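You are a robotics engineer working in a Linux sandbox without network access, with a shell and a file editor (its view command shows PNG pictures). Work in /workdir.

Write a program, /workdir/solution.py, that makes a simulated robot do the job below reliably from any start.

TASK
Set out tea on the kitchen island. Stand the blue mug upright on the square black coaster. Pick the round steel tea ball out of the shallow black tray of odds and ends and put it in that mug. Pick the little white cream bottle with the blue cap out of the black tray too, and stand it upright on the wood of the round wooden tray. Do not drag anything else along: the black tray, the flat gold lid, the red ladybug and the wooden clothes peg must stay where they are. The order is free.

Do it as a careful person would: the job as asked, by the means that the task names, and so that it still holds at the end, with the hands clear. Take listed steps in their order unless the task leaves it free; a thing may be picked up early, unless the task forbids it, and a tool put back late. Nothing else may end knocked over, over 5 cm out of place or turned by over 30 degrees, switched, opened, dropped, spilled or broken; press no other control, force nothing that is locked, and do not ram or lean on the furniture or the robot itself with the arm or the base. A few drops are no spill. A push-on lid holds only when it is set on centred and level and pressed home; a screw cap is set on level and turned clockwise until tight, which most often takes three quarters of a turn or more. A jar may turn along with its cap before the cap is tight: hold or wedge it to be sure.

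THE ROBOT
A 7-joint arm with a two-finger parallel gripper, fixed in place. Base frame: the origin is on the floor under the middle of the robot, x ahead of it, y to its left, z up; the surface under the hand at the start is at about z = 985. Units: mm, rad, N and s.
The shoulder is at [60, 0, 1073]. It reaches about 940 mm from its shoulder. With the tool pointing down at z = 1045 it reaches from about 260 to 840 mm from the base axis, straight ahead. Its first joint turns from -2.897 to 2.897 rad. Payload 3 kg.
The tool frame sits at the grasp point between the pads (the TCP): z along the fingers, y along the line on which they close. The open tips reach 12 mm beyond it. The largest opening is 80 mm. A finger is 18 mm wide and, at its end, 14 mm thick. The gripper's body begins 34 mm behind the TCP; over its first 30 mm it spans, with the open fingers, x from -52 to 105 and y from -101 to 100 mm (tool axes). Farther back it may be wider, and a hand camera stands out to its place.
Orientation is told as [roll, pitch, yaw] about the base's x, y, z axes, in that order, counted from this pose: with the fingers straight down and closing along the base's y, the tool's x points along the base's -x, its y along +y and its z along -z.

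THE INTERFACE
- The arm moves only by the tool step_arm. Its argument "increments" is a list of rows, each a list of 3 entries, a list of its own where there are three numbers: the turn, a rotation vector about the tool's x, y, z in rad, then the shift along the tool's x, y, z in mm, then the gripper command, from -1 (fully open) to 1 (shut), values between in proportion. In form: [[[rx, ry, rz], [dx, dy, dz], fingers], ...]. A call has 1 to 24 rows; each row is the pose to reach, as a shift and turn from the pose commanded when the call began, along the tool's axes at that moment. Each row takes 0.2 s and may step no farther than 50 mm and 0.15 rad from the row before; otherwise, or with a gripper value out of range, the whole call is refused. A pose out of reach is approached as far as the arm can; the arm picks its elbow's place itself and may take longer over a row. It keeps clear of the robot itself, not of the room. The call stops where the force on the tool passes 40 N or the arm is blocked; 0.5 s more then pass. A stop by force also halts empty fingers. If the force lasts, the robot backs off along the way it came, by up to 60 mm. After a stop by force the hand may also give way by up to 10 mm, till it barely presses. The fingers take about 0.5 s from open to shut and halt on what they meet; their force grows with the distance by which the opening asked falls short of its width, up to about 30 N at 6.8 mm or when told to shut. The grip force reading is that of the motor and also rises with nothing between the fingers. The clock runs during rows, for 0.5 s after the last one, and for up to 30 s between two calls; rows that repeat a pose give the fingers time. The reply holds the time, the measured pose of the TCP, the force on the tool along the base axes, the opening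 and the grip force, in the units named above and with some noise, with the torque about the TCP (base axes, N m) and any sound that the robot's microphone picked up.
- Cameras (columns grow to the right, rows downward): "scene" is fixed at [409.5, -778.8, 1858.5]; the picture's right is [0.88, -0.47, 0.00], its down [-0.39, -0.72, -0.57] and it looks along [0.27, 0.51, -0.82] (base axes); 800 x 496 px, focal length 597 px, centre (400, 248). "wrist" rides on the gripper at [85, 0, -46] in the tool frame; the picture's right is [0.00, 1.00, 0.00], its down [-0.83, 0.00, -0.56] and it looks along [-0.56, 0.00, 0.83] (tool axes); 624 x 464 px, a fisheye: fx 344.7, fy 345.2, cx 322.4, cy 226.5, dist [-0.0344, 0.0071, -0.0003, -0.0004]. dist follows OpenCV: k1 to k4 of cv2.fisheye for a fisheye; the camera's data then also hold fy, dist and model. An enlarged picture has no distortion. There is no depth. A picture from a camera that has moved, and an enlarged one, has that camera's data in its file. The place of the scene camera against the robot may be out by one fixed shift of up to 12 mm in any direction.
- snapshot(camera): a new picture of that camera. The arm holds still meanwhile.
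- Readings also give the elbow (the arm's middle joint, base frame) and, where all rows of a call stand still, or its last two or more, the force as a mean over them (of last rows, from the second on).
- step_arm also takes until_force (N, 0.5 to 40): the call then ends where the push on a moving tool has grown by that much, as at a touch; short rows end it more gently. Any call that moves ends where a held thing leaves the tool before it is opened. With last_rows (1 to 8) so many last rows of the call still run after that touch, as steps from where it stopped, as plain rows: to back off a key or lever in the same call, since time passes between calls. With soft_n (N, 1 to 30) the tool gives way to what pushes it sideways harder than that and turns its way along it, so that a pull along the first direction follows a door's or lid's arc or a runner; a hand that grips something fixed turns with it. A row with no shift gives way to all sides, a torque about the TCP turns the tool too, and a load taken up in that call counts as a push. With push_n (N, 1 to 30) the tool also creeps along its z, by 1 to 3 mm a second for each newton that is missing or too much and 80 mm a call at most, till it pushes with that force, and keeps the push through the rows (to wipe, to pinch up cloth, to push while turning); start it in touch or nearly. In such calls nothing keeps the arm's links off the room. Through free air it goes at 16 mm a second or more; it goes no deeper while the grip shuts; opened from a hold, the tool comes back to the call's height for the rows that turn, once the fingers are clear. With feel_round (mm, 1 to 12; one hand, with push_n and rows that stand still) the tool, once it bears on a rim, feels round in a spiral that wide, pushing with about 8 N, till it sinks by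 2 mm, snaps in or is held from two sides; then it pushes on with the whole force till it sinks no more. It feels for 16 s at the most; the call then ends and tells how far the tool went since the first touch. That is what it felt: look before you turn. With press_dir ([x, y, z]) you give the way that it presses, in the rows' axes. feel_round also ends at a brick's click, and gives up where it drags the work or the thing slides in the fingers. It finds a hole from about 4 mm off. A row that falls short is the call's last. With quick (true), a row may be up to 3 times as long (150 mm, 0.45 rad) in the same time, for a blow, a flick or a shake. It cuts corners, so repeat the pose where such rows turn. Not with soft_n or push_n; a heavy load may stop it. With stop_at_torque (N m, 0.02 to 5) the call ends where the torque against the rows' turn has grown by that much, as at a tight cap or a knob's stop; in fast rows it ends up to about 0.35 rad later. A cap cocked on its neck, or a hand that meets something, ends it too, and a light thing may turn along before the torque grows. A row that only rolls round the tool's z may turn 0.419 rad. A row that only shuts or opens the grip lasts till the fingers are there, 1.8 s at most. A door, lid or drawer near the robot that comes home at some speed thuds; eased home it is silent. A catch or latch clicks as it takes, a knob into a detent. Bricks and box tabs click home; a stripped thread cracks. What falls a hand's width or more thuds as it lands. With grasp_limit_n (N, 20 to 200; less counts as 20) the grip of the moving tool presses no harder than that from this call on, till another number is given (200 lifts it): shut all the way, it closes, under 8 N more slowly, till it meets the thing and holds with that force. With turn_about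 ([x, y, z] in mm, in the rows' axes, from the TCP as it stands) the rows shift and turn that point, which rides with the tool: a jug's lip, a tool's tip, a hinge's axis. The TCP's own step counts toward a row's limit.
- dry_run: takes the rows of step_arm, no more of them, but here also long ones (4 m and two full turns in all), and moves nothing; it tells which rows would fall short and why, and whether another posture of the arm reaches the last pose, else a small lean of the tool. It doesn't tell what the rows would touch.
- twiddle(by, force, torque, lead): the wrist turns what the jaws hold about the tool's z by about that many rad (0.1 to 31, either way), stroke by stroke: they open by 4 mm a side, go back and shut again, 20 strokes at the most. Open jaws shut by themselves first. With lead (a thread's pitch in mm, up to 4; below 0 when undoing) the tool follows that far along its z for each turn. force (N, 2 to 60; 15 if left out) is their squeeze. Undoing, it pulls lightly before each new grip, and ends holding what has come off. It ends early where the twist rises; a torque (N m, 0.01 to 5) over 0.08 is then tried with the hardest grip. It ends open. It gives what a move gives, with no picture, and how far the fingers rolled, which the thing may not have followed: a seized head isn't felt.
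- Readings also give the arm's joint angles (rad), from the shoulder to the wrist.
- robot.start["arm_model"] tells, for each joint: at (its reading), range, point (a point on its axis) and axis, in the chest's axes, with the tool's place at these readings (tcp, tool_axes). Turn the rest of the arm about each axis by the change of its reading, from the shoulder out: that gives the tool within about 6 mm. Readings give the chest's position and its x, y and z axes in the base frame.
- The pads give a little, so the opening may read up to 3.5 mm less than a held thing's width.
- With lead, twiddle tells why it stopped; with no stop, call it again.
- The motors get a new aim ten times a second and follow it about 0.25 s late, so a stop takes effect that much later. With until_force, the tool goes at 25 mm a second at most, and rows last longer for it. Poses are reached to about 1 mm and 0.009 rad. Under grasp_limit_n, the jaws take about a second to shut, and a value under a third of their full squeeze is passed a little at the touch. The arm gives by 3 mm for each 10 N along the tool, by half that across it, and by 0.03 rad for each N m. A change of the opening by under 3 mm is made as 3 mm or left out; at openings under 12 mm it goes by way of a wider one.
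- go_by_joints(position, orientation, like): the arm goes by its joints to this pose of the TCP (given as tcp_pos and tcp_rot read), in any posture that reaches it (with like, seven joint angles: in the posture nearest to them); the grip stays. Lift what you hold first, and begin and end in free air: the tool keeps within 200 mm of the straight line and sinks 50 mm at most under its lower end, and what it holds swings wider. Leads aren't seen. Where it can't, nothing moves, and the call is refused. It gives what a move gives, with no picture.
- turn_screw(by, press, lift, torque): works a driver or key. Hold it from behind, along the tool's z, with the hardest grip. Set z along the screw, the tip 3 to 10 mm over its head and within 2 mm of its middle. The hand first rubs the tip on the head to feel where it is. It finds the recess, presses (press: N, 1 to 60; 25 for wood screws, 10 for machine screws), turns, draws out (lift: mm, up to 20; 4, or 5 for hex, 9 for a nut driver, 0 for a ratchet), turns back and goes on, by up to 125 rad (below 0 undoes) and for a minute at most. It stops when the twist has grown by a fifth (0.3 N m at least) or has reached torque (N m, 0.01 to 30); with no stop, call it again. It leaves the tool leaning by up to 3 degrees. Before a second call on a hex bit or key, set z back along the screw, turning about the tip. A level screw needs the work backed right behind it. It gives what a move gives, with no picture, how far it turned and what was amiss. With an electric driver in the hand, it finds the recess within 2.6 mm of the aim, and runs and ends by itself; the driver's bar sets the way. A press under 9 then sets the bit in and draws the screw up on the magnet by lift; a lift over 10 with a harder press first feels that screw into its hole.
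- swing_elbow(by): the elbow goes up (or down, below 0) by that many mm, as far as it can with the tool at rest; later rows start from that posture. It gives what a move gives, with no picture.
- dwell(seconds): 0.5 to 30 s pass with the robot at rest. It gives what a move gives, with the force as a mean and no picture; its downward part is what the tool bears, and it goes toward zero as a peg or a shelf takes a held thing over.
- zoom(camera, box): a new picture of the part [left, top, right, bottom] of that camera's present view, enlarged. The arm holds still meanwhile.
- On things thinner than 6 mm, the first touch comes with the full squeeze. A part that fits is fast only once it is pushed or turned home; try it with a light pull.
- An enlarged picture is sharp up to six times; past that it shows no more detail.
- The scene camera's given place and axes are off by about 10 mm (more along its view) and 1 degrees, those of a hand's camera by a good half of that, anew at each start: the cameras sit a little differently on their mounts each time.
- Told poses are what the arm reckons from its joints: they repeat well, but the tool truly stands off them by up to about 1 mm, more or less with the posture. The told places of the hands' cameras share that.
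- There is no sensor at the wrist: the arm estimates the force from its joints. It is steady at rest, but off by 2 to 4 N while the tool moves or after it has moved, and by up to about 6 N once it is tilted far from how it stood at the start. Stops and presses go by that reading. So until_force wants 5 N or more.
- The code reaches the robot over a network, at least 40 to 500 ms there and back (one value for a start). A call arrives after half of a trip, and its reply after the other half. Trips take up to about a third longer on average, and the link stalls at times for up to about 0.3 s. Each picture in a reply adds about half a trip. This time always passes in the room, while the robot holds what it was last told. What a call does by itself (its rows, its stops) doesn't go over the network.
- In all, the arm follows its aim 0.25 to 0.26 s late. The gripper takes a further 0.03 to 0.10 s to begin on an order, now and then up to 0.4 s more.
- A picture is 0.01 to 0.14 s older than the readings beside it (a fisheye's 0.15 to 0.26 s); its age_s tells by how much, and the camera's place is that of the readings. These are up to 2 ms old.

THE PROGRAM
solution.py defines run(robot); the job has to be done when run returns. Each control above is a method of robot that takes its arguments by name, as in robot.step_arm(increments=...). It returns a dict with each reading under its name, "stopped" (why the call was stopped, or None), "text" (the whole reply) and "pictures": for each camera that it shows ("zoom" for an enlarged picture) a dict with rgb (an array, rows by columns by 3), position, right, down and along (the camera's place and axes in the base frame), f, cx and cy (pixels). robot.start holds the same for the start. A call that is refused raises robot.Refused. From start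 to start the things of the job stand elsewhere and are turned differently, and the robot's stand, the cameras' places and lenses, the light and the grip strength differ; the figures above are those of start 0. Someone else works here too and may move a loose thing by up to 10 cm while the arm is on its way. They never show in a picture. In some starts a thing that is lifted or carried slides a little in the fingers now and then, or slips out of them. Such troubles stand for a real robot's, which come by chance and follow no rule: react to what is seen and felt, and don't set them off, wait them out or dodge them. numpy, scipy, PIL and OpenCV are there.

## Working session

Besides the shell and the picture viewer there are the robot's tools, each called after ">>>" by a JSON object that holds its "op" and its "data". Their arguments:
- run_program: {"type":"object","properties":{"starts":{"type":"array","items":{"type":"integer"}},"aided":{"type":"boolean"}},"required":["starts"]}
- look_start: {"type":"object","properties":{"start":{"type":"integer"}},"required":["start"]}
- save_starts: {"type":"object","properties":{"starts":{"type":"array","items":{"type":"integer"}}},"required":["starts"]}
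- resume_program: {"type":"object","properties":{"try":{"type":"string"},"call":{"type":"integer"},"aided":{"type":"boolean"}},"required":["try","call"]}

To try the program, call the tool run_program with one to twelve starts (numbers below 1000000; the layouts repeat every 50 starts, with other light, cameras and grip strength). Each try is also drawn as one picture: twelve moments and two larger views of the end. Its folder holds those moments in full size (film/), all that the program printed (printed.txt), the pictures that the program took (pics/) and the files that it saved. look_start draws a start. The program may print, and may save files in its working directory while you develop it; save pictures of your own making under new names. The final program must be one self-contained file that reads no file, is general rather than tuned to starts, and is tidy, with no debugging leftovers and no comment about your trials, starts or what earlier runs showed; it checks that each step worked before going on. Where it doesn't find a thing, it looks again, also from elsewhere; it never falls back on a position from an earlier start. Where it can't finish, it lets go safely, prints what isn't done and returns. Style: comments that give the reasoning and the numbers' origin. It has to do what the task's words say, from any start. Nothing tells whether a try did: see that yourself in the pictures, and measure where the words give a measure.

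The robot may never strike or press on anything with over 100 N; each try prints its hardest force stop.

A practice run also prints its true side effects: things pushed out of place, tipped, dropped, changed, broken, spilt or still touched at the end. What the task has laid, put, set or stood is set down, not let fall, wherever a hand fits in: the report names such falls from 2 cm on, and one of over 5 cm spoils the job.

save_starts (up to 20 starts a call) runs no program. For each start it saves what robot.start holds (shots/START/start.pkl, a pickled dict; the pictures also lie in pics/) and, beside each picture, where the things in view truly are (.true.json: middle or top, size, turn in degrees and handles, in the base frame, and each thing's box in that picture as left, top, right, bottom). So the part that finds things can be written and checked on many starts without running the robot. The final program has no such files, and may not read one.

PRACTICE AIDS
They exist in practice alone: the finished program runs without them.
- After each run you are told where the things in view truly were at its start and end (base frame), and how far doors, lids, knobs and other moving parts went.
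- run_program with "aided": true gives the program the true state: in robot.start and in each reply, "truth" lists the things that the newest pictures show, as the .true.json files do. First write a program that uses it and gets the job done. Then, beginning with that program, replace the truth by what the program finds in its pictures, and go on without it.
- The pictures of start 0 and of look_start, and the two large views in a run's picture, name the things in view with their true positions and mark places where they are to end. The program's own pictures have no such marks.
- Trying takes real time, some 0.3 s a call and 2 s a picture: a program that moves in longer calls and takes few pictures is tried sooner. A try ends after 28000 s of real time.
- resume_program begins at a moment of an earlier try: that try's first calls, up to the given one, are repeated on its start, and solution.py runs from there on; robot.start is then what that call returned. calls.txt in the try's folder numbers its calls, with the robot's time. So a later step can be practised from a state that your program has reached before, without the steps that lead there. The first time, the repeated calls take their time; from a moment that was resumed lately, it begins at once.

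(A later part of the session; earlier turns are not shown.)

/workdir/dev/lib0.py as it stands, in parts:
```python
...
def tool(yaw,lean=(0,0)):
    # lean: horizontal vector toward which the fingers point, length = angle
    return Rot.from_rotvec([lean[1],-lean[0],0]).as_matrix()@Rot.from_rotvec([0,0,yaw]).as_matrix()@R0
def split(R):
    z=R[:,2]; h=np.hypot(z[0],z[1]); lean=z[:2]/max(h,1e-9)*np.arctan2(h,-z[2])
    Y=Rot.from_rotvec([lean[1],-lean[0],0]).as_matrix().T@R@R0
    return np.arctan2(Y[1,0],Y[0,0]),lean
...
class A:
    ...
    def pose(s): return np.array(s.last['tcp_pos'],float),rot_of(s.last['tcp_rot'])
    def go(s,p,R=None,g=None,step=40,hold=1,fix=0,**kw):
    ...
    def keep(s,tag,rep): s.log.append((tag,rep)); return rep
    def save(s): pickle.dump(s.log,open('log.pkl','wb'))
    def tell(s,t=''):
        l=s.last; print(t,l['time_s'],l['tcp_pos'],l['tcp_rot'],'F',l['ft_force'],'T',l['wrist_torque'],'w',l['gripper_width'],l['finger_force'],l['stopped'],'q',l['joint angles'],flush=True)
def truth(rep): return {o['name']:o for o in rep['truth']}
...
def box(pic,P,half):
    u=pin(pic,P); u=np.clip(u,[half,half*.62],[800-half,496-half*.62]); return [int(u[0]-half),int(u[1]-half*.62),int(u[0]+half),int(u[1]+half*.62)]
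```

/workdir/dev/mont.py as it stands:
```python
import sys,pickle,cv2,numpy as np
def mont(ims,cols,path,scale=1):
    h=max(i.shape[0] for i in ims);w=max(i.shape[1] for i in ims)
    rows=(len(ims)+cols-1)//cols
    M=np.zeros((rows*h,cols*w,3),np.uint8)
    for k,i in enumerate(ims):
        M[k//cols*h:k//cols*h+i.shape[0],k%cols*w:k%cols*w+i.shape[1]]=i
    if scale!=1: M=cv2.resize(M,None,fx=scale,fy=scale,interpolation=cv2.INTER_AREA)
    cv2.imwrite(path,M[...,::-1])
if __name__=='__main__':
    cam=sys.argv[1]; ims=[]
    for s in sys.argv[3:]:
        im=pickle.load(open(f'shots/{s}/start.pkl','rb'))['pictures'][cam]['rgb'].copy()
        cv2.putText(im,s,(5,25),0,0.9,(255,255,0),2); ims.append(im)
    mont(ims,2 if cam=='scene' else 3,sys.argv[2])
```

```bash
cd /workdir; cat runs/005*/printed.txt | cut -c1-170
```

```text
at cap 7.3 [532.4, -72.8, 1105.7] [0.0, 0.0, 0.0] F [0.5, 0.7, 0.5] T [0.0, 0.08, -0.06] w 60.0 0.1 None q [-0.08, -0.234, -0.066, 2.239, -0.017, 1.136, -0.138]
shut 10.2 [533.2, -73.2, 1106.0] [0.002, 0.0, 0.0] F [1.1, 1.5, 0.5] T [-0.07, 0.15, -0.04] w 17.7 39.2 None q [-0.08, -0.232, -0.068, 2.238, -0.016, 1.136, -0.14]
    b2 miniature bottle [534.0, -73.0, 1052.0] 0.0 0 [989.0, 1114.0]
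lift 12.9 [532.5, -72.3, 1179.9] [0.0, 0.0, 0.0] F [0.8, -0.3, -1.5] T [-0.08, 0.28, 0.03] w 17.7 39.2 None q [-0.079, -0.264, -0.065, 2.077, -0.017, 1.328, -0.138]
    b3 miniature bottle [533.0, -72.0, 1126.0] 0.0 0 [1063.0, 1188.0]
carried 16.7 [476.2, 292.8, 1178.9] [0.002, 0.0, 0.0] F [0.2, -0.2, -0.9] T [0.0, 0.28, 0.03] w 17.7 39.5 None q [0.187, -0.183, 0.391, 1.983, 0.073, 1.33, 0.555]
    b4 miniature bottle [477.0, 293.0, 1125.0] 0.0 0 [1063.0, 1188.0]
low 18.8 [476.2, 292.8, 1143.7] [0.0, 0.0, 0.0] F [1.4, 0.5, -1.5] T [-0.16, 0.03, -0.13] w 17.7 38.6 None q [0.19, -0.175, 0.396, 2.063, 0.072, 1.241, 0.557]
touch 21.3 [476.3, 292.9, 1132.6] [0.0, 0.0, 0.0] F [0.7, 0.8, 0.3] T [-0.18, 0.13, -0.13] w 17.7 38.8 stopped in row 8: the force on the tool changed by as much as was a
    b5 miniature bottle [476.0, 293.0, 1078.0] 0.0 0 [1016.0, 1141.0]
open 23.8 [476.3, 292.9, 1132.6] [0.0, 0.0, 0.0] F [0.8, 0.9, 0.3] T [-0.19, 0.13, -0.12] w 49.6 0.0 None q [0.192, -0.169, 0.398, 2.087, 0.07, 1.213, 0.559]
    b6 miniature bottle [476.0, 293.0, 1078.0] 0.0 0 [1016.0, 1141.0]
    b7 miniature bottle [476.0, 293.0, 1078.0] 0.0 0 [1016.0, 1141.0]
at ball 37.1 [449.5, -83.5, 1018.2] [0.007, -0.002, 0.0] F [-0.7, 0.8, 0.4] T [-0.13, -0.12, -0.09] w 57.7 0.1 None q [-0.051, -0.393, -0.161, 2.621, -0.07, 0.908, -0.157
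shut 39.9 [449.5, -83.4, 1018.0] [0.007, 0.0, 0.0] F [0.3, 1.3, 1.1] T [-0.23, -0.02, -0.06] w 40.3 39.0 None q [-0.051, -0.391, -0.162, 2.621, -0.068, 0.909, -0.159]
    t2 tea ball [450.0, -83.0, 1009.0] 0.0 0 [989.0, 1029.0]
lift 43.0 [450.2, -82.7, 1130.3] [0.0, 0.002, 0.0] F [0.1, 0.9, -1.2] T [-0.12, 0.0, -0.19] w 40.3 38.9 None q [-0.052, -0.501, -0.136, 2.412, -0.068, 1.229, -0.147]
    t3 tea ball [451.0, -83.0, 1121.0] 0.0 1 [1101.0, 1142.0]
    t3 ladybug magnet [490.0, -55.0, 998.0] 0.0 0 [989.0, 1007.0]
[ 601.08008516 -221.69517143 1031.        ]
over 48.8 [601.5, -222.5, 1104.4] [-0.002, -0.002, 0.0] F [0.7, 1.6, 0.4] T [-0.19, 0.36, -0.25] w 40.3 39.3 None q [-0.115, 0.093, -0.284, 1.871, 0.028, 1.18, -0.41]
    t4 tea ball [602.0, -222.0, 1096.0] 0.0 1 [1076.0, 1116.0]
    t4 mug [583.0, -229.0, 1031.0] -158.0 0 [985.0, 1077.0]
in 54.4 [601.0, -221.9, 1071.5] [0.003, 0.004, 0.0] F [-0.1, 0.4, 1.8] T [-0.09, 0.17, -0.06] w 40.3 38.8 stopped in row 16: the force on the tool changed by as much as w
    t5 tea ball [602.0, -221.0, 1063.0] 0.0 1 [1042.0, 1083.0]
    t5 mug [583.0, -229.0, 1031.0] -158.0 0 [985.0, 1077.0]
up 57.1 [601.1, -221.7, 1073.6] [0.003, 0.004, 0.0] F [-0.2, 0.3, 0.6] T [-0.06, 0.09, -0.11] w 40.3 39.0 None q [-0.117, 0.115, -0.283, 1.92, 0.038, 1.117, -0.415]
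open 59.0 [601.1, -221.7, 1073.5] [0.003, 0.004, 0.0] F [-0.2, 0.5, 0.3] T [-0.08, 0.09, -0.11] w 40.3 38.4 None q [-0.117, 0.117, -0.283, 1.92, 0.038, 1.117, -0.415]
117, -0.415]
elbow: [172.0, -36.0, 1378.1]
joints allow a turn about the tool's z of: [2.443, -3.142]
chest position: [0.1, 0.1, 1073.0]
chest axes: [[1.0, 0.0, 0.0], [0.0, 1.0, 0.0], [0.0, 0.0, 1.0]]
    t6 tea ball [602.0, -221.0, 1065.0] 0.0 1 [1045.0, 1085.0]
    t6 mug [583.0, -229.0, 1031.0] -158.0 0 [985.0, 1077.0]
open 61.6 [601.0, -221.6, 1073.4] [0.003, 0.0, 0.0] F [-0.4, 1.0, 0.6] T [-0.18, -0.04, -0.09] w 42.0 0.0 None q [-0.117, 0.113, -0.283, 1.923, 0.038, 1.11, -0.415]
.11, -0.415]
elbow: [171.1, -36.1, 1378.0]
joints allow a turn about the tool's z of: [2.443, -3.142]
chest position: [0.1, 0.1, 1073.0]
chest axes: [[1.0, 0.0, 0.0], [0.0, 1.0, 0.0], [0.0, 0.0, 1.0]]
    t6 tea ball [602.0, -221.0, 1011.0] 0.0 0 [991.0, 1031.0]
    t6 mug [583.0, -228.0, 1031.0] -158.0 0 [985.0, 1077.0]
    t7 tea ball [602.0, -221.0, 1011.0] 0.0 0 [991.0, 1031.0]
    t7 mug [583.0, -228.0, 1031.0] -158.0 0 [985.0, 1077.0]
```

```bash
cd /workdir; cat dev/lib0.py > solution.py; cat >> solution.py <<'E'
def G(w): return 1-w/40.
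def run(robot):
    a=A(robot); a.g=G(30)
    sc=robot.snapshot(camera='scene'); T=truth(sc); sc=sc['pictures']['scene']
    def look(tag,names=(),cam='wrist'):
        r=a.keep(tag,robot.snapshot(camera=cam)); t=truth(r)
        for n in names:
            if n in t: print('   ',tag,n,t[n]['centre'],t[n]['yaw'],t[n]['tilt'],t[n]['foot_top_z'])
        return t
    def body(T):
        m=np.array(T['mug']['centre']); y=np.radians(T['mug']['yaw']); return m-19.5*np.array([np.cos(y),np.sin(y),0])
    for th,d,side in ((0,18,1),(0.35,15,1),(0.52,13,1),(0.7,9,1)):
        m=body(T); print('==== lean',th,m)
        R=tool(0,(th,0)); z=R[:,2]
        pad=np.array([m[0],m[1]+38*side,1077-d-3*np.cos(th)]); p=pad-3*z
        a.go(p-z*20+[0,0,50],R,g=G(26),fix=1); look('m0')
        a.go(p,R,step=10,until_force=8); a.tell('down'); look('m1',['mug'])
        a.go(p,R,g=1,hold=3); a.tell('shut'); look('m2',['mug'])
        a.go(p+[0,0,50],R,step=10); a.tell('lift'); look('m3',['mug'])
        a.go(p+[60,0,50],R); a.go(p+[0,0,50],R); a.tell('moved'); look('m4',['mug'])
        a.keep('z4',robot.zoom(camera='scene',box=box(sc,[m[0],m[1],1090],100)))
        a.go(p+[0,0,10],R); a.go(p-[0,0,8],R,step=2,hold=0,until_force=7); a.tell('touch'); look('m5',['mug'])
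        a.go(a.pose()[0],g=G(26),hold=2); a.tell('open'); look('m6',['mug'])
        a.go(p-z*20+[0,0,50],R,step=15); T=look('m7',['mug'])
    a.save()
E
```

```text
(no output)
```

>>> {"op": "resume_program", "data": {"try": "005_start7", "call": 46, "aided": true}}

```text
start 7: the program ran to its end; ended at 182 s after 81 calls; force stops 0; side effects: none; picture: runs/006_start7/film.png
truly, at the start (base frame, mm): mug middle [583.0, -229.0, 1031.0], turned -158.0 degrees; slate coaster middle [596.0, 213.0, 1020.0], turned 16.0 degrees; tea ball middle [450.0, -83.0, 1009.0], turned 0.0 degrees; miniature bottle middle [533.0, -73.0, 1051.0], turned 0.0 degrees; wooden turntable tray middle [581.0, 318.0, 1002.0], turned -4.0 degrees; canning lid middle [388.0, -83.0, 990.0], turned 0.0 degrees; ladybug magnet middle [490.0, -55.0, 998.0], turned 0.0 degrees; clothes peg middle [505.0, -123.0, 994.0], turned 0.0 degrees; black drip tray middle [450.0, -83.0, 997.0], turned 0.0 degrees; dried flower bunch middle [651.0, 308.0, 1182.0], turned -4.0 degrees
truly, at the end (base frame, mm): mug middle [593.0, -214.0, 1031.0], turned -153.0 degrees; slate coaster middle [596.0, 213.0, 1020.0], turned 16.0 degrees; miniature bottle middle [476.0, 293.0, 1078.0], turned 0.0 degrees; wooden turntable tray middle [581.0, 318.0, 1002.0], turned -4.0 degrees; canning lid middle [388.0, -83.0, 990.0], turned 0.0 degrees; clothes peg middle [505.0, -123.0, 994.0], turned 0.0 degrees; black drip tray middle [450.0, -83.0, 997.0], turned 0.0 degrees
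truly, parts that move: right island drawer slides from 0 (shut) to 360 (open) mm: 0 at the start, 0 to 0 on the way, 0 at the end
005, -0.519, 0.003] F [1.3, 2.6, -3.2] T [-0.05, 0.25, -0.15] w 5.2 39.0 None q [-0.052, -0.173, -0.272, 2.32, 0.234, 0.504, -0.511]
    m4 mug [588.0, -220.0, 1079.0] -154.0 3 [1030.0, 1127.0]
touch 146.4 [602.8, -175.0, 1067.1] [-0.004, -0.517, 0.002] F [0.0, 1.3, -2.0] T [-0.1, 0.09, -0.15] w 5.2 38.5 stopped in row 7: the force on the tool changed by as much as was asked; the commanded pose now lies on the row's line, as far along as the tool got q [-0.026, -0.105, -0.286, 2.372, 0.326, 0.394, -0.592]
    m5 mug [589.0, -219.0, 1032.0] -154.0 3 [983.0, 1081.0]
open 149.3 [602.0, -175.6, 1067.2] [-0.004, -0.518, 0.002] F [-0.3, 1.2, -0.7] T [-0.18, 0.0, -0.11] w 26.4 0.1 None q [-0.026, -0.105, -0.288, 2.372, 0.332, 0.394, -0.597]
    m6 mug [591.0, -218.0, 1031.0] -154.0 0 [985.0, 1077.0]
    m7 mug [591.0, -218.0, 1031.0] -154.0 0 [985.0, 1077.0]
==== lean 0.7 [ 608.5264839  -209.45176264 1031.        ]
down 160.8 [606.2, -172.2, 1067.8] [0.003, -0.694, -0.003] F [0.8, 1.2, -0.1] T [-0.07, 0.12, 0.04] w 26.4 0.1 None q [0.173, -0.112, -0.426, 2.424, 0.723, 0.19, -0.934]
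    m1 mug [591.0, -218.0, 1031.0] -154.0 0 [985.0, 1077.0]
shut 163.2 [606.9, -171.4, 1068.0] [-0.007, -0.701, 0.0] F [-1.1, 0.2, 0.9] T [-0.3, 0.24, -0.05] w 5.8 39.8 None q [0.175, -0.11, -0.422, 2.426, 0.726, 0.175, -0.934]
    m2 mug [592.0, -217.0, 1031.0] -153.0 0 [985.0, 1077.0]
lift 166.3 [606.4, -171.3, 1118.3] [0.009, -0.705, -0.007] F [0.4, 0.5, -4.1] T [0.06, -0.1, 0.01] w 5.8 38.9 None q [0.072, -0.197, -0.354, 2.402, 0.485, 0.276, -0.719]
    m3 mug [592.0, -215.0, 1079.0] -153.0 2 [1030.0, 1128.0]
moved 170.3 [607.1, -171.3, 1118.0] [-0.004, -0.7, 0.004] F [0.5, 0.4, -2.1] T [0.0, 0.29, 0.04] w 5.8 38.8 None q [0.068, -0.195, -0.351, 2.4, 0.463, 0.279, -0.705]
    m4 mug [593.0, -216.0, 1080.0] -153.0 2 [1031.0, 1128.0]
touch 175.9 [606.1, -171.8, 1069.9] [-0.005, -0.698, 0.003] F [0.0, 1.7, -2.0] T [0.05, 0.12, 0.15] w 5.8 39.3 stopped in row 7: the force on the tool changed by as much as was asked; the commanded pose now lies on the row's line, as far along as the tool got q [0.175, -0.115, -0.428, 2.426, 0.71, 0.185, -0.929]
    m5 mug [592.0, -216.0, 1032.0] -153.0 2 [984.0, 1080.0]
open 178.4 [606.5, -171.8, 1069.8] [-0.004, -0.7, 0.004] F [1.1, 1.7, 0.5] T [-0.05, 0.23, 0.05] w 25.8 0.1 None q [0.176, -0.113, -0.429, 2.424, 0.716, 0.187, -0.934]
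    m6 mug [593.0, -214.0, 1031.0] -153.0 0 [985.0, 1077.0]
    m7 mug [593.0, -214.0, 1031.0] -153.0 0 [985.0, 1077.0]
```

```bash
cd /workdir; cat runs/006*/printed.txt | cut -c1-130
```

```text
==== lean 0 [ 601.08008516 -220.69517143 1031.        ]
down 74.8 [601.6, -183.6, 1058.5] [-0.003, 0.007, 0.0] F [0.0, 1.3, 0.3] T [-0.43, -0.07, 0.0] w 25.8 0.1 None q [-0.084, 0.087, -
    m1 mug [583.0, -228.0, 1031.0] -158.0 0 [985.0, 1077.0]
shut 77.2 [600.2, -183.1, 1059.6] [-0.005, -0.003, -0.002] F [-0.2, 0.3, 0.6] T [-0.46, 0.1, -0.09] w 4.6 39.2 None q [-0.084, 0.0
    m2 mug [583.0, -227.0, 1031.0] -157.0 1 [984.0, 1078.0]
lift 80.3 [601.0, -182.6, 1108.6] [0.002, -0.007, 0.0] F [1.3, 1.4, -4.1] T [0.03, 0.22, -0.2] w 4.6 38.9 None q [-0.084, 0.042, -
    m3 mug [584.0, -226.0, 1080.0] -157.0 1 [1032.0, 1127.0]
moved 84.2 [601.1, -183.6, 1109.4] [0.0, 0.003, -0.002] F [1.0, 0.3, -3.6] T [0.15, 0.34, -0.15] w 4.6 39.3 None q [-0.086, 0.049,
    m4 mug [583.0, -227.0, 1081.0] -157.0 1 [1034.0, 1128.0]
touch 89.8 [601.0, -182.1, 1060.3] [-0.007, -0.002, -0.002] F [0.1, 1.1, -0.6] T [0.01, 0.1, 0.02] w 4.1 39.1 stopped in row 8: th
    m5 mug [584.0, -227.0, 1031.0] -155.0 1 [984.0, 1079.0]
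open 92.3 [601.1, -182.1, 1060.3] [-0.007, 0.0, 0.007] F [0.6, 0.4, 0.8] T [0.04, 0.11, -0.01] w 26.1 0.1 None q [-0.087, 0.08, -0
    m6 mug [585.0, -226.0, 1031.0] -155.0 0 [985.0, 1077.0]
    m7 mug [585.0, -226.0, 1031.0] -155.0 0 [985.0, 1077.0]
==== lean 0.35 [ 602.67300185 -217.7589439  1031.        ]
down 103.6 [601.1, -179.3, 1062.0] [0.0, -0.344, -0.002] F [0.7, 0.4, -0.7] T [-0.03, 0.16, 0.18] w 26.1 0.1 None q [-0.08, -0.061
    m1 mug [585.0, -226.0, 1031.0] -155.0 0 [985.0, 1077.0]
shut 106.1 [601.2, -179.9, 1063.1] [-0.008, -0.351, 0.007] F [-0.9, 1.6, 2.0] T [-0.33, 0.26, -0.04] w 5.2 39.1 None q [-0.08, -0.
    m2 mug [586.0, -225.0, 1031.0] -154.0 1 [984.0, 1078.0]
lift 109.1 [602.4, -179.9, 1111.0] [0.012, -0.356, -0.007] F [-0.6, 0.7, -4.1] T [-0.01, 0.03, -0.06] w 4.9 37.9 None q [-0.087, -
    m3 mug [587.0, -224.0, 1078.0] -154.0 2 [1029.0, 1126.0]
moved 113.0 [601.4, -179.3, 1112.3] [-0.003, -0.351, -0.002] F [0.5, 2.1, -3.1] T [-0.06, 0.18, -0.05] w 4.9 38.7 None q [-0.087, 
    m4 mug [586.0, -223.0, 1080.0] -154.0 2 [1032.0, 1127.0]
touch 118.3 [601.6, -179.2, 1063.3] [-0.007, -0.351, 0.0] F [1.5, 2.0, -1.3] T [-0.21, 0.35, -0.07] w 4.9 38.6 stopped in row 7: t
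    m5 mug [586.0, -224.0, 1031.0] -154.0 1 [984.0, 1079.0]
open 120.9 [601.8, -179.9, 1063.4] [0.0, -0.346, -0.002] F [1.0, 1.5, -0.5] T [-0.21, 0.19, 0.06] w 26.1 0.0 None q [-0.082, -0.06
    m6 mug [586.0, -222.0, 1031.0] -154.0 0 [985.0, 1077.0]
    m7 mug [586.0, -222.0, 1031.0] -154.0 0 [985.0, 1077.0]
==== lean 0.52 [ 603.5264839  -213.45176264 1031.        ]
down 131.7 [601.1, -175.2, 1064.9] [0.003, -0.516, 0.002] F [0.8, 1.3, -0.7] T [-0.04, -0.1, 0.12] w 26.1 0.0 None q [-0.026, -0.1
    m1 mug [586.0, -222.0, 1031.0] -154.0 0 [985.0, 1077.0]
shut 134.2 [602.6, -175.4, 1065.0] [-0.008, -0.518, -0.001] F [1.1, 2.0, 2.9] T [-0.29, 0.11, -0.02] w 5.5 39.5 None q [-0.03, -0.
    m2 mug [587.0, -220.0, 1031.0] -154.0 1 [984.0, 1078.0]
lift 137.1 [601.9, -175.7, 1112.7] [0.007, -0.523, -0.003] F [0.7, 1.1, -3.9] T [0.03, 0.12, 0.05] w 5.5 39.3 None q [-0.051, -0.1
    m3 mug [587.0, -219.0, 1078.0] -154.0 2 [1029.0, 1126.0]
moved 141.0 [601.6, -176.2, 1114.1] [-0.005, -0.519, 0.003] F [1.3, 2.6, -3.2] T [-0.05, 0.25, -0.15] w 5.2 39.0 None q [-0.052, -
    m4 mug [588.0, -220.0, 1079.0] -154.0 3 [1030.0, 1127.0]
touch 146.4 [602.8, -175.0, 1067.1] [-0.004, -0.517, 0.002] F [0.0, 1.3, -2.0] T [-0.1, 0.09, -0.15] w 5.2 38.5 stopped in row 7: 
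    m5 mug [589.0, -219.0, 1032.0] -154.0 3 [983.0, 1081.0]
open 149.3 [602.0, -175.6, 1067.2] [-0.004, -0.518, 0.002] F [-0.3, 1.2, -0.7] T [-0.18, 0.0, -0.11] w 26.4 0.1 None q [-0.026, -0
    m6 mug [591.0, -218.0, 1031.0] -154.0 0 [985.0, 1077.0]
    m7 mug [591.0, -218.0, 1031.0] -154.0 0 [985.0, 1077.0]
==== lean 0.7 [ 608.5264839  -209.45176264 1031.        ]
down 160.8 [606.2, -172.2, 1067.8] [0.003, -0.694, -0.003] F [0.8, 1.2, -0.1] T [-0.07, 0.12, 0.04] w 26.4 0.1 None q [0.173, -0.1
    m1 mug [591.0, -218.0, 1031.0] -154.0 0 [985.0, 1077.0]
shut 163.2 [606.9, -171.4, 1068.0] [-0.007, -0.701, 0.0] F [-1.1, 0.2, 0.9] T [-0.3, 0.24, -0.05] w 5.8 39.8 None q [0.175, -0.11,
    m2 mug [592.0, -217.0, 1031.0] -153.0 0 [985.0, 1077.0]
lift 166.3 [606.4, -171.3, 1118.3] [0.009, -0.705, -0.007] F [0.4, 0.5, -4.1] T [0.06, -0.1, 0.01] w 5.8 38.9 None q [0.072, -0.19
    m3 mug [592.0, -215.0, 1079.0] -153.0 2 [1030.0, 1128.0]
moved 170.3 [607.1, -171.3, 1118.0] [-0.004, -0.7, 0.004] F [0.5, 0.4, -2.1] T [0.0, 0.29, 0.04] w 5.8 38.8 None q [0.068, -0.195,
    m4 mug [593.0, -216.0, 1080.0] -153.0 2 [1031.0, 1128.0]
touch 175.9 [606.1, -171.8, 1069.9] [-0.005, -0.698, 0.003] F [0.0, 1.7, -2.0] T [0.05, 0.12, 0.15] w 5.8 39.3 stopped in row 7: t
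    m5 mug [592.0, -216.0, 1032.0] -153.0 2 [984.0, 1080.0]
open 178.4 [606.5, -171.8, 1069.8] [-0.004, -0.7, 0.004] F [1.1, 1.7, 0.5] T [-0.05, 0.23, 0.05] w 25.8 0.1 None q [0.176, -0.113,
    m6 mug [593.0, -214.0, 1031.0] -153.0 0 [985.0, 1077.0]
    m7 mug [593.0, -214.0, 1031.0] -153.0 0 [985.0, 1077.0]
```

```bash
cd /workdir; cat > dev/geo.py <<'E'
import pickle,json,numpy as np,cv2,sys
sys.path.insert(0,'dev')
from mont import mont
L=pickle.load(open('runs/004_start19/log.pkl','rb'))
seen={}
for t,r in L:
    for o in r['truth']: seen[o['name']]=o
for n in seen:
    if n in('orange vase','dried flower bunch') or 'cand' in n: print(seen[n])
print(list(seen))
def pin(pic,P):
    d=np.array(P)-pic['position']; z=d@pic['along']
    return np.stack([pic['cx']+pic['f']*(d@pic['right'])/z,pic['cy']+pic['f']*(d@pic['down'])/z],-1)
ims=[]
for s in (2,3,8,14,16,18,12,5):
    pic=pickle.load(open(f'shots/{s}/start.pkl','rb'))['pictures']['scene']
    T={o['name']:o for o in json.load(open(f'shots/{s}/pics/000_scene.true.json'))['things']}
    b=T['black drip tray']; y=np.radians(b['yaw']); R=np.array([[np.cos(y),-np.sin(y)],[np.sin(y),np.cos(y)]]); c=np.array(b['centre'][:2])
    co=T['slate coaster']; bx=co['box']; off=np.array([(bx[0]+bx[2])/2,(bx[1]+bx[3])/2])-pin(pic,co['centre'])
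    im=cv2.resize(pic['rgb'],None,fx=2,fy=2,interpolation=cv2.INTER_CUBIC)
    a=np.linspace(0,6.29,60)
    def ring(q,r,z,col):
        q=c+R@q; P=np.column_stack([q[0]+r*np.cos(a),q[1]+r*np.sin(a),a*0+z]); cv2.polylines(im,[((pin(pic,P)+off)*2).astype(np.int32)],True,col,1)
    for r,z in((38,1016),(38,1170),(22,1198),(70,1235),(80,1290),(70,1340)): ring([201,391],r,z,(0,255,0))
    for r,z in((42,1016),(42,1106)): ring([105,432],r,z,(255,0,0))
    u=(pin(pic,[*(c+R@[160,400]),1160])+off)*2; x0=int(np.clip(u[0]-220,0,1600-440)); y0=int(np.clip(u[1]-300,0,992-600))
    ims.append(im[y0:y0+600,x0:x0+440])
mont(ims,4,'dev/m1.png')
for s,u in ((2,(272,338)),(3,(118,452)),(5,(232,218)),(8,(243,243)),(9,(140,303)),(15,(199,297))):
    pic=pickle.load(open(f'shots/{s}/start.pkl','rb'))['pictures']['scene']
    d=pic['along']+pic['right']*(u[0]-400)/pic['f']+pic['down']*(u[1]-248)/pic['f']
    print(s,pic['position']+d*(745-pic['position'][2])/d[2])
E
python3 dev/geo.py
```

```text
{'name': 'dried flower bunch', 'centre': [701.0, 128.0, 1182.0], 'size': [116.0, 116.0, 313.0], 'yaw': -4.0, 'tilt': 0, 'foot_top_z': [1026.0, 1339.0]}
{'name': 'orange vase', 'centre': [701.0, 128.0, 1107.0], 'size': [80.0, 80.0, 182.0], 'yaw': -4.0, 'tilt': 0, 'foot_top_z': [1016.0, 1198.0]}
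['mug', 'slate coaster', 'tea ball', 'miniature bottle', 'wooden turntable tray', 'canning lid', 'ladybug magnet', 'clothes peg', 'black drip tray', 'dried flower bunch', 'orange vase', 'woven place mat']
2 [-163.71187254  189.69758496  745.        ]
3 [-145.51021192  153.08688955  745.        ]
5 [-189.28311604  132.58578835  745.        ]
8 [-211.12556793  168.68778267  745.        ]
9 [-145.08396157  156.70484784  745.        ]
15 [-161.72780554  149.42646756  745.        ]
```

View /workdir/dev/m1.png

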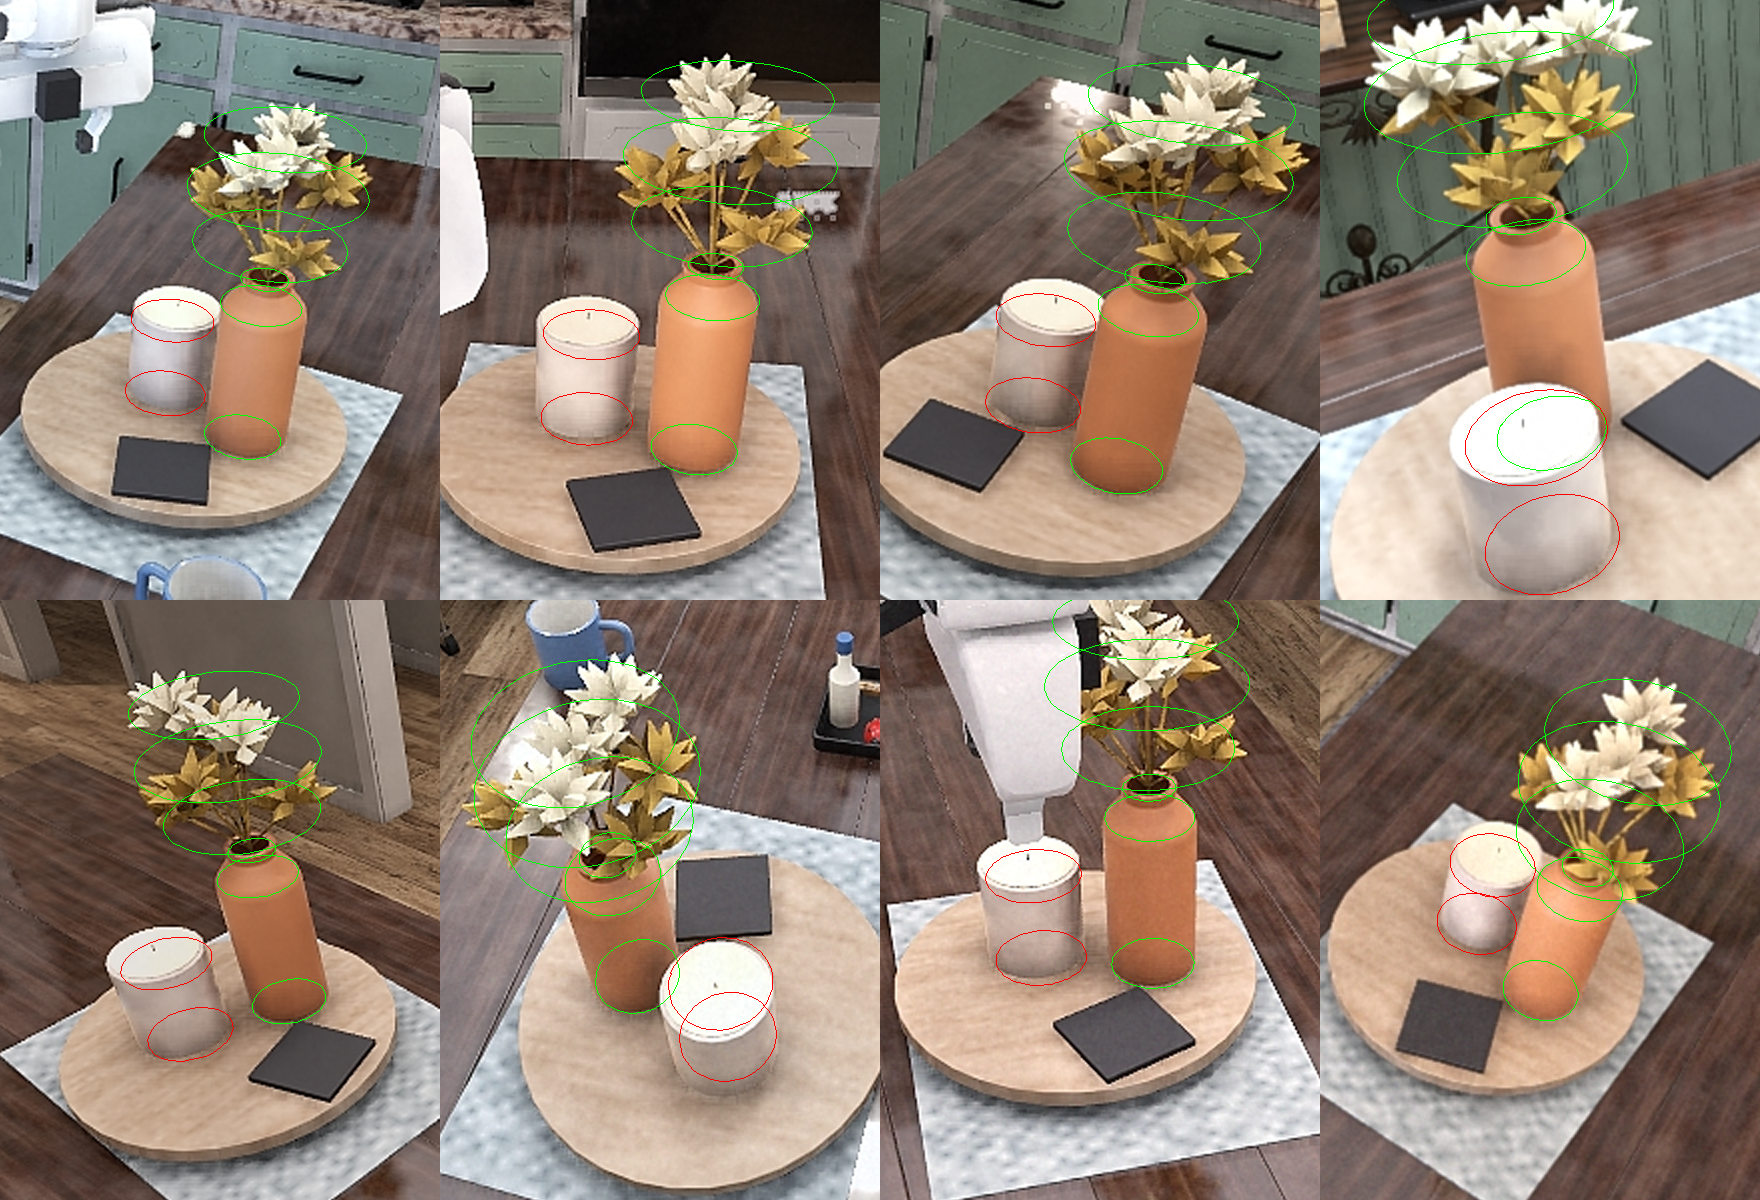

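```bash
cd /workdir; cat > dev/plan0.py <<'E'
import numpy as np, pickle
from scipy.spatial.transform import Rotation
TABLE,WOOD,COASTER_TOP,FLOOR=985.,1016.,1024.,989.
SHOULDER=np.array([60.,0,1073]); UPPER,FORE=326.6,392.8; WRIST_BACK,WRIST_SIDE=207.4,88.
DOWN=np.diag([-1.,1,-1])
def unit(v): return v/np.linalg.norm(v,axis=-1,keepdims=True)
def dot(a,b): return (a*b).sum(-1,keepdims=True)
def wrap(a): return (a+np.pi)%(2*np.pi)-np.pi
def axes(pose): return Rotation.from_euler('xyz',np.asarray(pose)[...,3:]).as_matrix()@DOWN
def bearing(p): p=np.asarray(p); return np.arctan2(p[...,1],p[...,0]-60)
def pose_at(p,yaw,lean=0.):
    p=np.asarray(p,float); yaw,lean,_=np.broadcast_arrays(yaw,lean,p[...,0]); p=np.broadcast_to(p,yaw.shape+(3,))
    mid=bearing(p)+.785
    return np.concatenate([p,np.stack([0*yaw,-lean,mid+wrap(yaw-mid)],-1)],-1)
def posture(poses):
    R=axes(poses); z=R[:,:,2]; hub=poses[:,:3]-WRIST_BACK*z; fore=unit(hub-SHOULDER)
    for _ in range(4):
        link=unit(fore-dot(fore,z)*z); wrist=hub-WRIST_SIDE*link
        span=np.linalg.norm(wrist-SHOULDER,axis=1,keepdims=True); out=(wrist-SHOULDER)/span
        up=unit([0,0,1]-out[:,2:]*out)
        a=np.arccos(np.clip((span**2+FORE**2-UPPER**2)/(2*span*FORE),-1,1))
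        elbow=wrist-FORE*(np.cos(a)*out-np.sin(a)*up)
        fore=np.cos(a+.212)*out-np.sin(a+.212)*up
    q6=np.arccos(dot(fore,z))[:,0]; q7=np.arctan2(dot(link,R[:,:,1]),-dot(link,R[:,:,0]))[:,0]
    q7=wrap(q7+.785)-.785
    return R,wrist,elbow,fore,span[:,0],q6,q7
HAND=np.array([(0,y,-52,18) for y in np.linspace(-84,84,11)]+[(x,y,z,20) for x,z in((-10,-76),(10,-76),(-12,-98),(12,-98)) for y in np.linspace(-82,82,7)]
  +[(-41,0,-54,18),(-41,0,-70,18),(93,0,-64,26),(55,0,-88,16),(0,0,-135,48),(0,0,-175,50),(0,0,-215,52),(0,0,-245,45),(-42,-42,-135,32),(-60,-60,-135,24),(0,75,-125,18)],float)
def balls(poses,extra=None):
    R,wrist,elbow,fore,span,q6,q7=posture(poses)
    H=HAND if extra is None else np.vstack([HAND,extra])
    left=unit(np.cross(fore,R[:,:,2]))
    arm=np.stack([wrist,wrist+85*left,wrist+85*left-80*fore,wrist+60*left-160*fore,wrist-240*fore,elbow],1)
    P=np.concatenate([poses[:,None,:3]+np.einsum('nij,kj->nki',R,H[:,:3]),arm],1)
    r=np.r_[H[:,3],58,48,45,50,60,80]
    slack=np.min([(714-span)*2,(span-260),(q6-.25)*100,(2.9-q6)*100,(q7+3.4)*100,(1.85-q7)*100],0)
    return P,r,slack
def gap(P,r,obst):
    o=np.asarray(obst,float).reshape(-1,5)
    dr=np.hypot(P[...,None,0]-o[:,0],P[...,None,1]-o[:,1])-o[:,2]
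    dz=np.maximum(P[...,None,2]-o[:,4],o[:,3]-P[...,None,2])
    d=np.hypot(np.maximum(dr,0),np.maximum(dz,0))+np.minimum(np.maximum(dr,dz),0)
    return (d.min(-1)-r).min(-1)
def room(poses,obst,extra=None):
    P,r,slack=balls(np.atleast_2d(poses),extra)
    return np.minimum(slack,gap(P,r,obst))
def line(a,b,step=40,turn=.12):
    n=int(max(1,np.ceil(np.linalg.norm((b-a)[:3])/step),np.ceil(np.abs((b-a)[3:]).sum()/turn)))
    return a+(b-a)*(np.arange(1,n+1)/n)[:,None]
def route(a,b,obst,extra=None,need=15):
    ends=room(np.array([a,b]),obst,extra).min(); need=min(need,ends-2); best=None
    for rise,pull in [(0,0),(40,0),(0,60),(80,0),(40,60),(0,130),(130,0),(80,130),(200,0),(200,130),(300,100)]:
        top=max(a[2],b[2])+rise; pts=[a]
        if rise or pull:
            for e in (a,b):
                v=e.copy(); v[2]=top; v[:2]-=pull*unit(e[:2]-SHOULDER[:2]); pts.append(v)
        pts.append(b)
        m=room(np.vstack([line(p,q,20) for p,q in zip(pts,pts[1:])]),obst,extra).min()
        if m>=need: return pts[1:]
        if best is None or m>best[0]: best=(m,pts[1:])
    print('TIGHT route',best[0]); return best[1]
class Arm:
    def __init__(s,robot):
        s.robot=robot; s.state=robot.start; s.opening=80; s.aim=s.pose
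    @property
    def pose(s):
        r=s.state['tcp_rot']; p=pose_at(s.state['tcp_pos'],r[2],-r[1]); p[3]=r[0]; return p
    def send(s,path,**kw):
        for i in range(0,len(path),24):
            part=path[i:i+24]; R=axes(s.aim)
            turns=Rotation.from_matrix(R.T@axes(part)).as_rotvec(); shifts=(part[:,:3]-s.aim[:3])@R
            s.state=s.robot.step_arm(increments=[[t.tolist(),d.tolist(),1-s.opening/40] for t,d in zip(turns,shifts)],**kw)
            off=s.pose-part[-1]
            bad=s.state['stopped'] or np.linalg.norm(off[:3])>4 or np.abs(off[3:]).max()>.03
            s.aim=s.pose if bad else part[-1].copy()
            if bad and not kw: print('SHORT',s.state['text'],off)
            if s.state['stopped']: return False
        return True
    def move(s,*goals,step=40,**kw):
        pts=[s.aim,*goals]
        return s.send(np.vstack([line(a,b,step) for a,b in zip(pts,pts[1:])]),**kw)
    def grip(s,w,rows=3):
        s.opening=w; return s.send(np.tile(s.aim,(rows,1)))
    def tell(s,t=''):
        l=s.state; print(t,l['time_s'],l['tcp_pos'],l['tcp_rot'],'F',l['ft_force'],'T',l['wrist_torque'],'w',l['gripper_width'],l['finger_force'],l['stopped'],'q67',l['joint angles'][5:],[x for x in l['text'].split('\n') if 'sound' in x or 'hear' in x or 'micro' in x],flush=True)
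def shifted(pose,d): return np.r_[pose[:3]+d,pose[3:]]
def vase_shape(v): return [(*v,40,WOOD,1198),(*v,60,1198,1235),(*v,85,1225,1345)]
def mug_shape(m,h,z0): return [(*m,40,z0,z0+92),(*(m+55*np.array([np.cos(h),np.sin(h)])),12,z0,z0+82),(*(m+70*np.array([np.cos(h),np.sin(h)])),12,z0,z0+82)]
def rim_pose(m,z0,yaw,lean,side):
    yaw,lean,side=np.broadcast_arrays(yaw,lean,side)
    depth=np.interp(np.abs(lean),[0,.35,.52,.7],[18,15,13,9])
    fwd=np.stack([np.cos(yaw),np.sin(yaw)],-1); left=np.stack([-np.sin(yaw),np.cos(yaw)],-1)
    xy=m+38*side[...,None]*left-3*np.sin(lean)[...,None]*fwd
    return pose_at(np.concatenate([xy,(z0+92-depth)[...,None]],-1),yaw,lean)
def back_off(poses):
    p=np.array(poses); p[...,:3]+=-20*axes(p)[...,2]+[0,0,40]; return p
def plan_mug(m,h,z0,c,z1,obst):
    yaws=np.radians(np.arange(0,360,10.)); best=None
    for side in (1,-1):
      for lean in np.radians([0,10,20,27,34,40,-10,-20,-30]):
        pick=rim_pose(m,z0,yaws,lean,side); put=rim_pose(c,z1,yaws,lean,side)
        up=np.r_[0,0,55.,0,0,0]
        a=np.min([room(p,obst) for p in (pick,pick+up,back_off(pick))],0)
        a=np.minimum(a,(np.abs(wrap(yaws+side*np.pi/2-h))-.55)*100)
        b=np.min([room(p,obst) for p in (put,put+up*.4,back_off(put))],0)
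        h2=h+yaws[None,:]-yaws[:,None]
        P=np.stack([c[0]+70*np.cos(h2),c[1]+70*np.sin(h2),0*h2+z1+50],-1)[:,:,None]
        hc=gap(P,10,obst)
        m3=np.minimum(np.minimum(a[:,None],b[None,:]),hc)
        score=np.minimum(m3,28)+.03*(np.minimum(a,50)[:,None]+np.minimum(b,50)[None,:])-6*abs(lean)-1.5*np.abs(pick[:,None,5]-put[None,:,5])
        i,j=np.unravel_index(score.argmax(),score.shape)
        if best is None or score[i,j]>best[0]: best=(score[i,j],m3[i,j],a[i],b[j],side,lean,yaws[i],yaws[j],h2[i,j])
    return best
E
cat > dev/t_plan.py <<'E'
import sys,json,time; sys.path.insert(0,'dev')
from plan0 import *
L=pickle.load(open('runs/004_start19/log.pkl','rb'))
for t,r in L[3:12]:
    if 'tcp_pos' not in r: continue
    p=np.r_[r['tcp_pos'],r['tcp_rot']][None]; R,w,e,f,sp,q6,q7=posture(p); print(t,e.round(),r['elbow'],q6.round(2),q7.round(2),r['joint angles'][5:])
for s in range(20):
    T={o['name']:o for o in json.load(open(f'shots/{s}/pics/000_scene.true.json'))['things']}
    b=T['black drip tray']; y=np.radians(b['yaw']); R=np.array([[np.cos(y),-np.sin(y)],[np.sin(y),np.cos(y)]]); c=np.array(b['centre'][:2])
    obst=vase_shape(c+R@[201,391])+[(*(c+R@[103,447]),46,WOOD,1112),(0,0,3000,0,TABLE),(*(c+R@[131,401]),165,0,WOOD)]
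    h=np.radians(T['mug']['yaw']); m=np.array(T['mug']['centre'][:2])-19.5*np.array([np.cos(h),np.sin(h)]); co=np.array(T['slate coaster']['centre'][:2])
    t0=time.time(); B=plan_mug(m,h,TABLE,co,COASTER_TOP,obst)
    # least lean for dropping the ball in where the mug stands
    yaws=np.radians(np.arange(0,360,10.)); need=[l for l in range(0,50,3) if room(pose_at([*m,1105],yaws,np.radians(l)),obst).max()>5][:1]
    need2=[l for l in range(0,50,3) if room(pose_at([*co,1144],yaws,np.radians(l)),obst).max()>8][:1]
    print(s,'mugR %.0f'%np.hypot(*m),'coR %.0f'%np.hypot(*co),np.round(B[:5],0),np.degrees(B[5:]).round(),'ball lean',need,need2,round(time.time()-t0,1))
E
python3 dev/t_plan.py
```

```text
0 mugR 872 coR 831 [25. 32. 56. 34. -1.] [ 34. 270. 350.  69.] ball lean [18] [36] 0.2
1 mugR 913 coR 769 [24. 28. 36. 28. -1.] [ 40.  20.  60. 189.] ball lean [27] [36] 0.2
2 mugR 644 coR 615 [25. 29. 39. 29.  1.] [  40.  170.  140. -184.] ball lean [0] [36] 0.2
3 mugR 804 coR 730 [26. 27. 47. 27. -1.] [  27.   80.   80. -115.] ball lean [6] [36] 0.2
4 mugR 831 coR 681 [26. 33. 46. 33.  1.] [ 40.  90.  90. 115.] ball lean [6] [36] 0.2
5 mugR 796 coR 733 [26. 31. 46. 35.  1.] [ 40. 120. 130. 153.] ball lean [0] [36] 0.2
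6 mugR 656 coR 620 [26. 35. 46. 35.  1.] [ 40. 130. 130.  31.] ball lean [0] [36] 0.2
7 mugR 641 coR 633 [26. 27. 56. 27. -1.] [  34.   50.   50. -158.] ball lean [0] [36] 0.2
8 mugR 692 coR 667 [29. 30. 43. 30. -1.] [ 10.  60.  50. -96.] ball lean [0] [9] 0.2
9 mugR 928 coR 603 [26. 29. 34. 29. -1.] [ 40.  20.  20. -11.] ball lean [36] [0] 0.2
10 mugR 924 coR 866 [25. 30. 33. 30.  1.] [ 40.  80. 110. -60.] ball lean [36] [36] 0.2
11 mugR 759 coR 754 [26. 37. 46. 37.  1.] [ 40.  80.  80. -33.] ball lean [0] [36] 0.2
12 mugR 874 coR 612 [24. 28. 49. 28. -1.] [  34.  300.   40. -243.] ball lean [15] [36] 0.2
13 mugR 803 coR 707 [27. 29. 56. 29. -1.] [ 34.  90.  90. -65.] ball lean [0] [36] 0.2
14 mugR 526 coR 738 [26. 34. 37. 34. -1.] [ 34. 330. 350. 142.] ball lean [0] [36] 0.2
15 mugR 718 coR 735 [25. 26. 46. 26. -1.] [  27.   90.   80. -157.] ball lean [0] [36] 0.2
16 mugR 361 coR 648 [16. 24. 46. 24.  1.] [ 40. 200. 330. 238.] ball lean [0] [36] 0.2
17 mugR 858 coR 612 [26. 28. 46. 28. -1.] [ 34.  30.  40. 180.] ball lean [12] [36] 0.1
18 mugR 958 coR 739 [12. 16. 16. 28.  1.] [  40.   20.   60. -132.] ball lean [42] [36] 0.2
19 mugR 950 coR 647 [19. 23. 23. 23.  1.] [ 40.   0.  50. -75.] ball lean [39] [36] 0.2
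```

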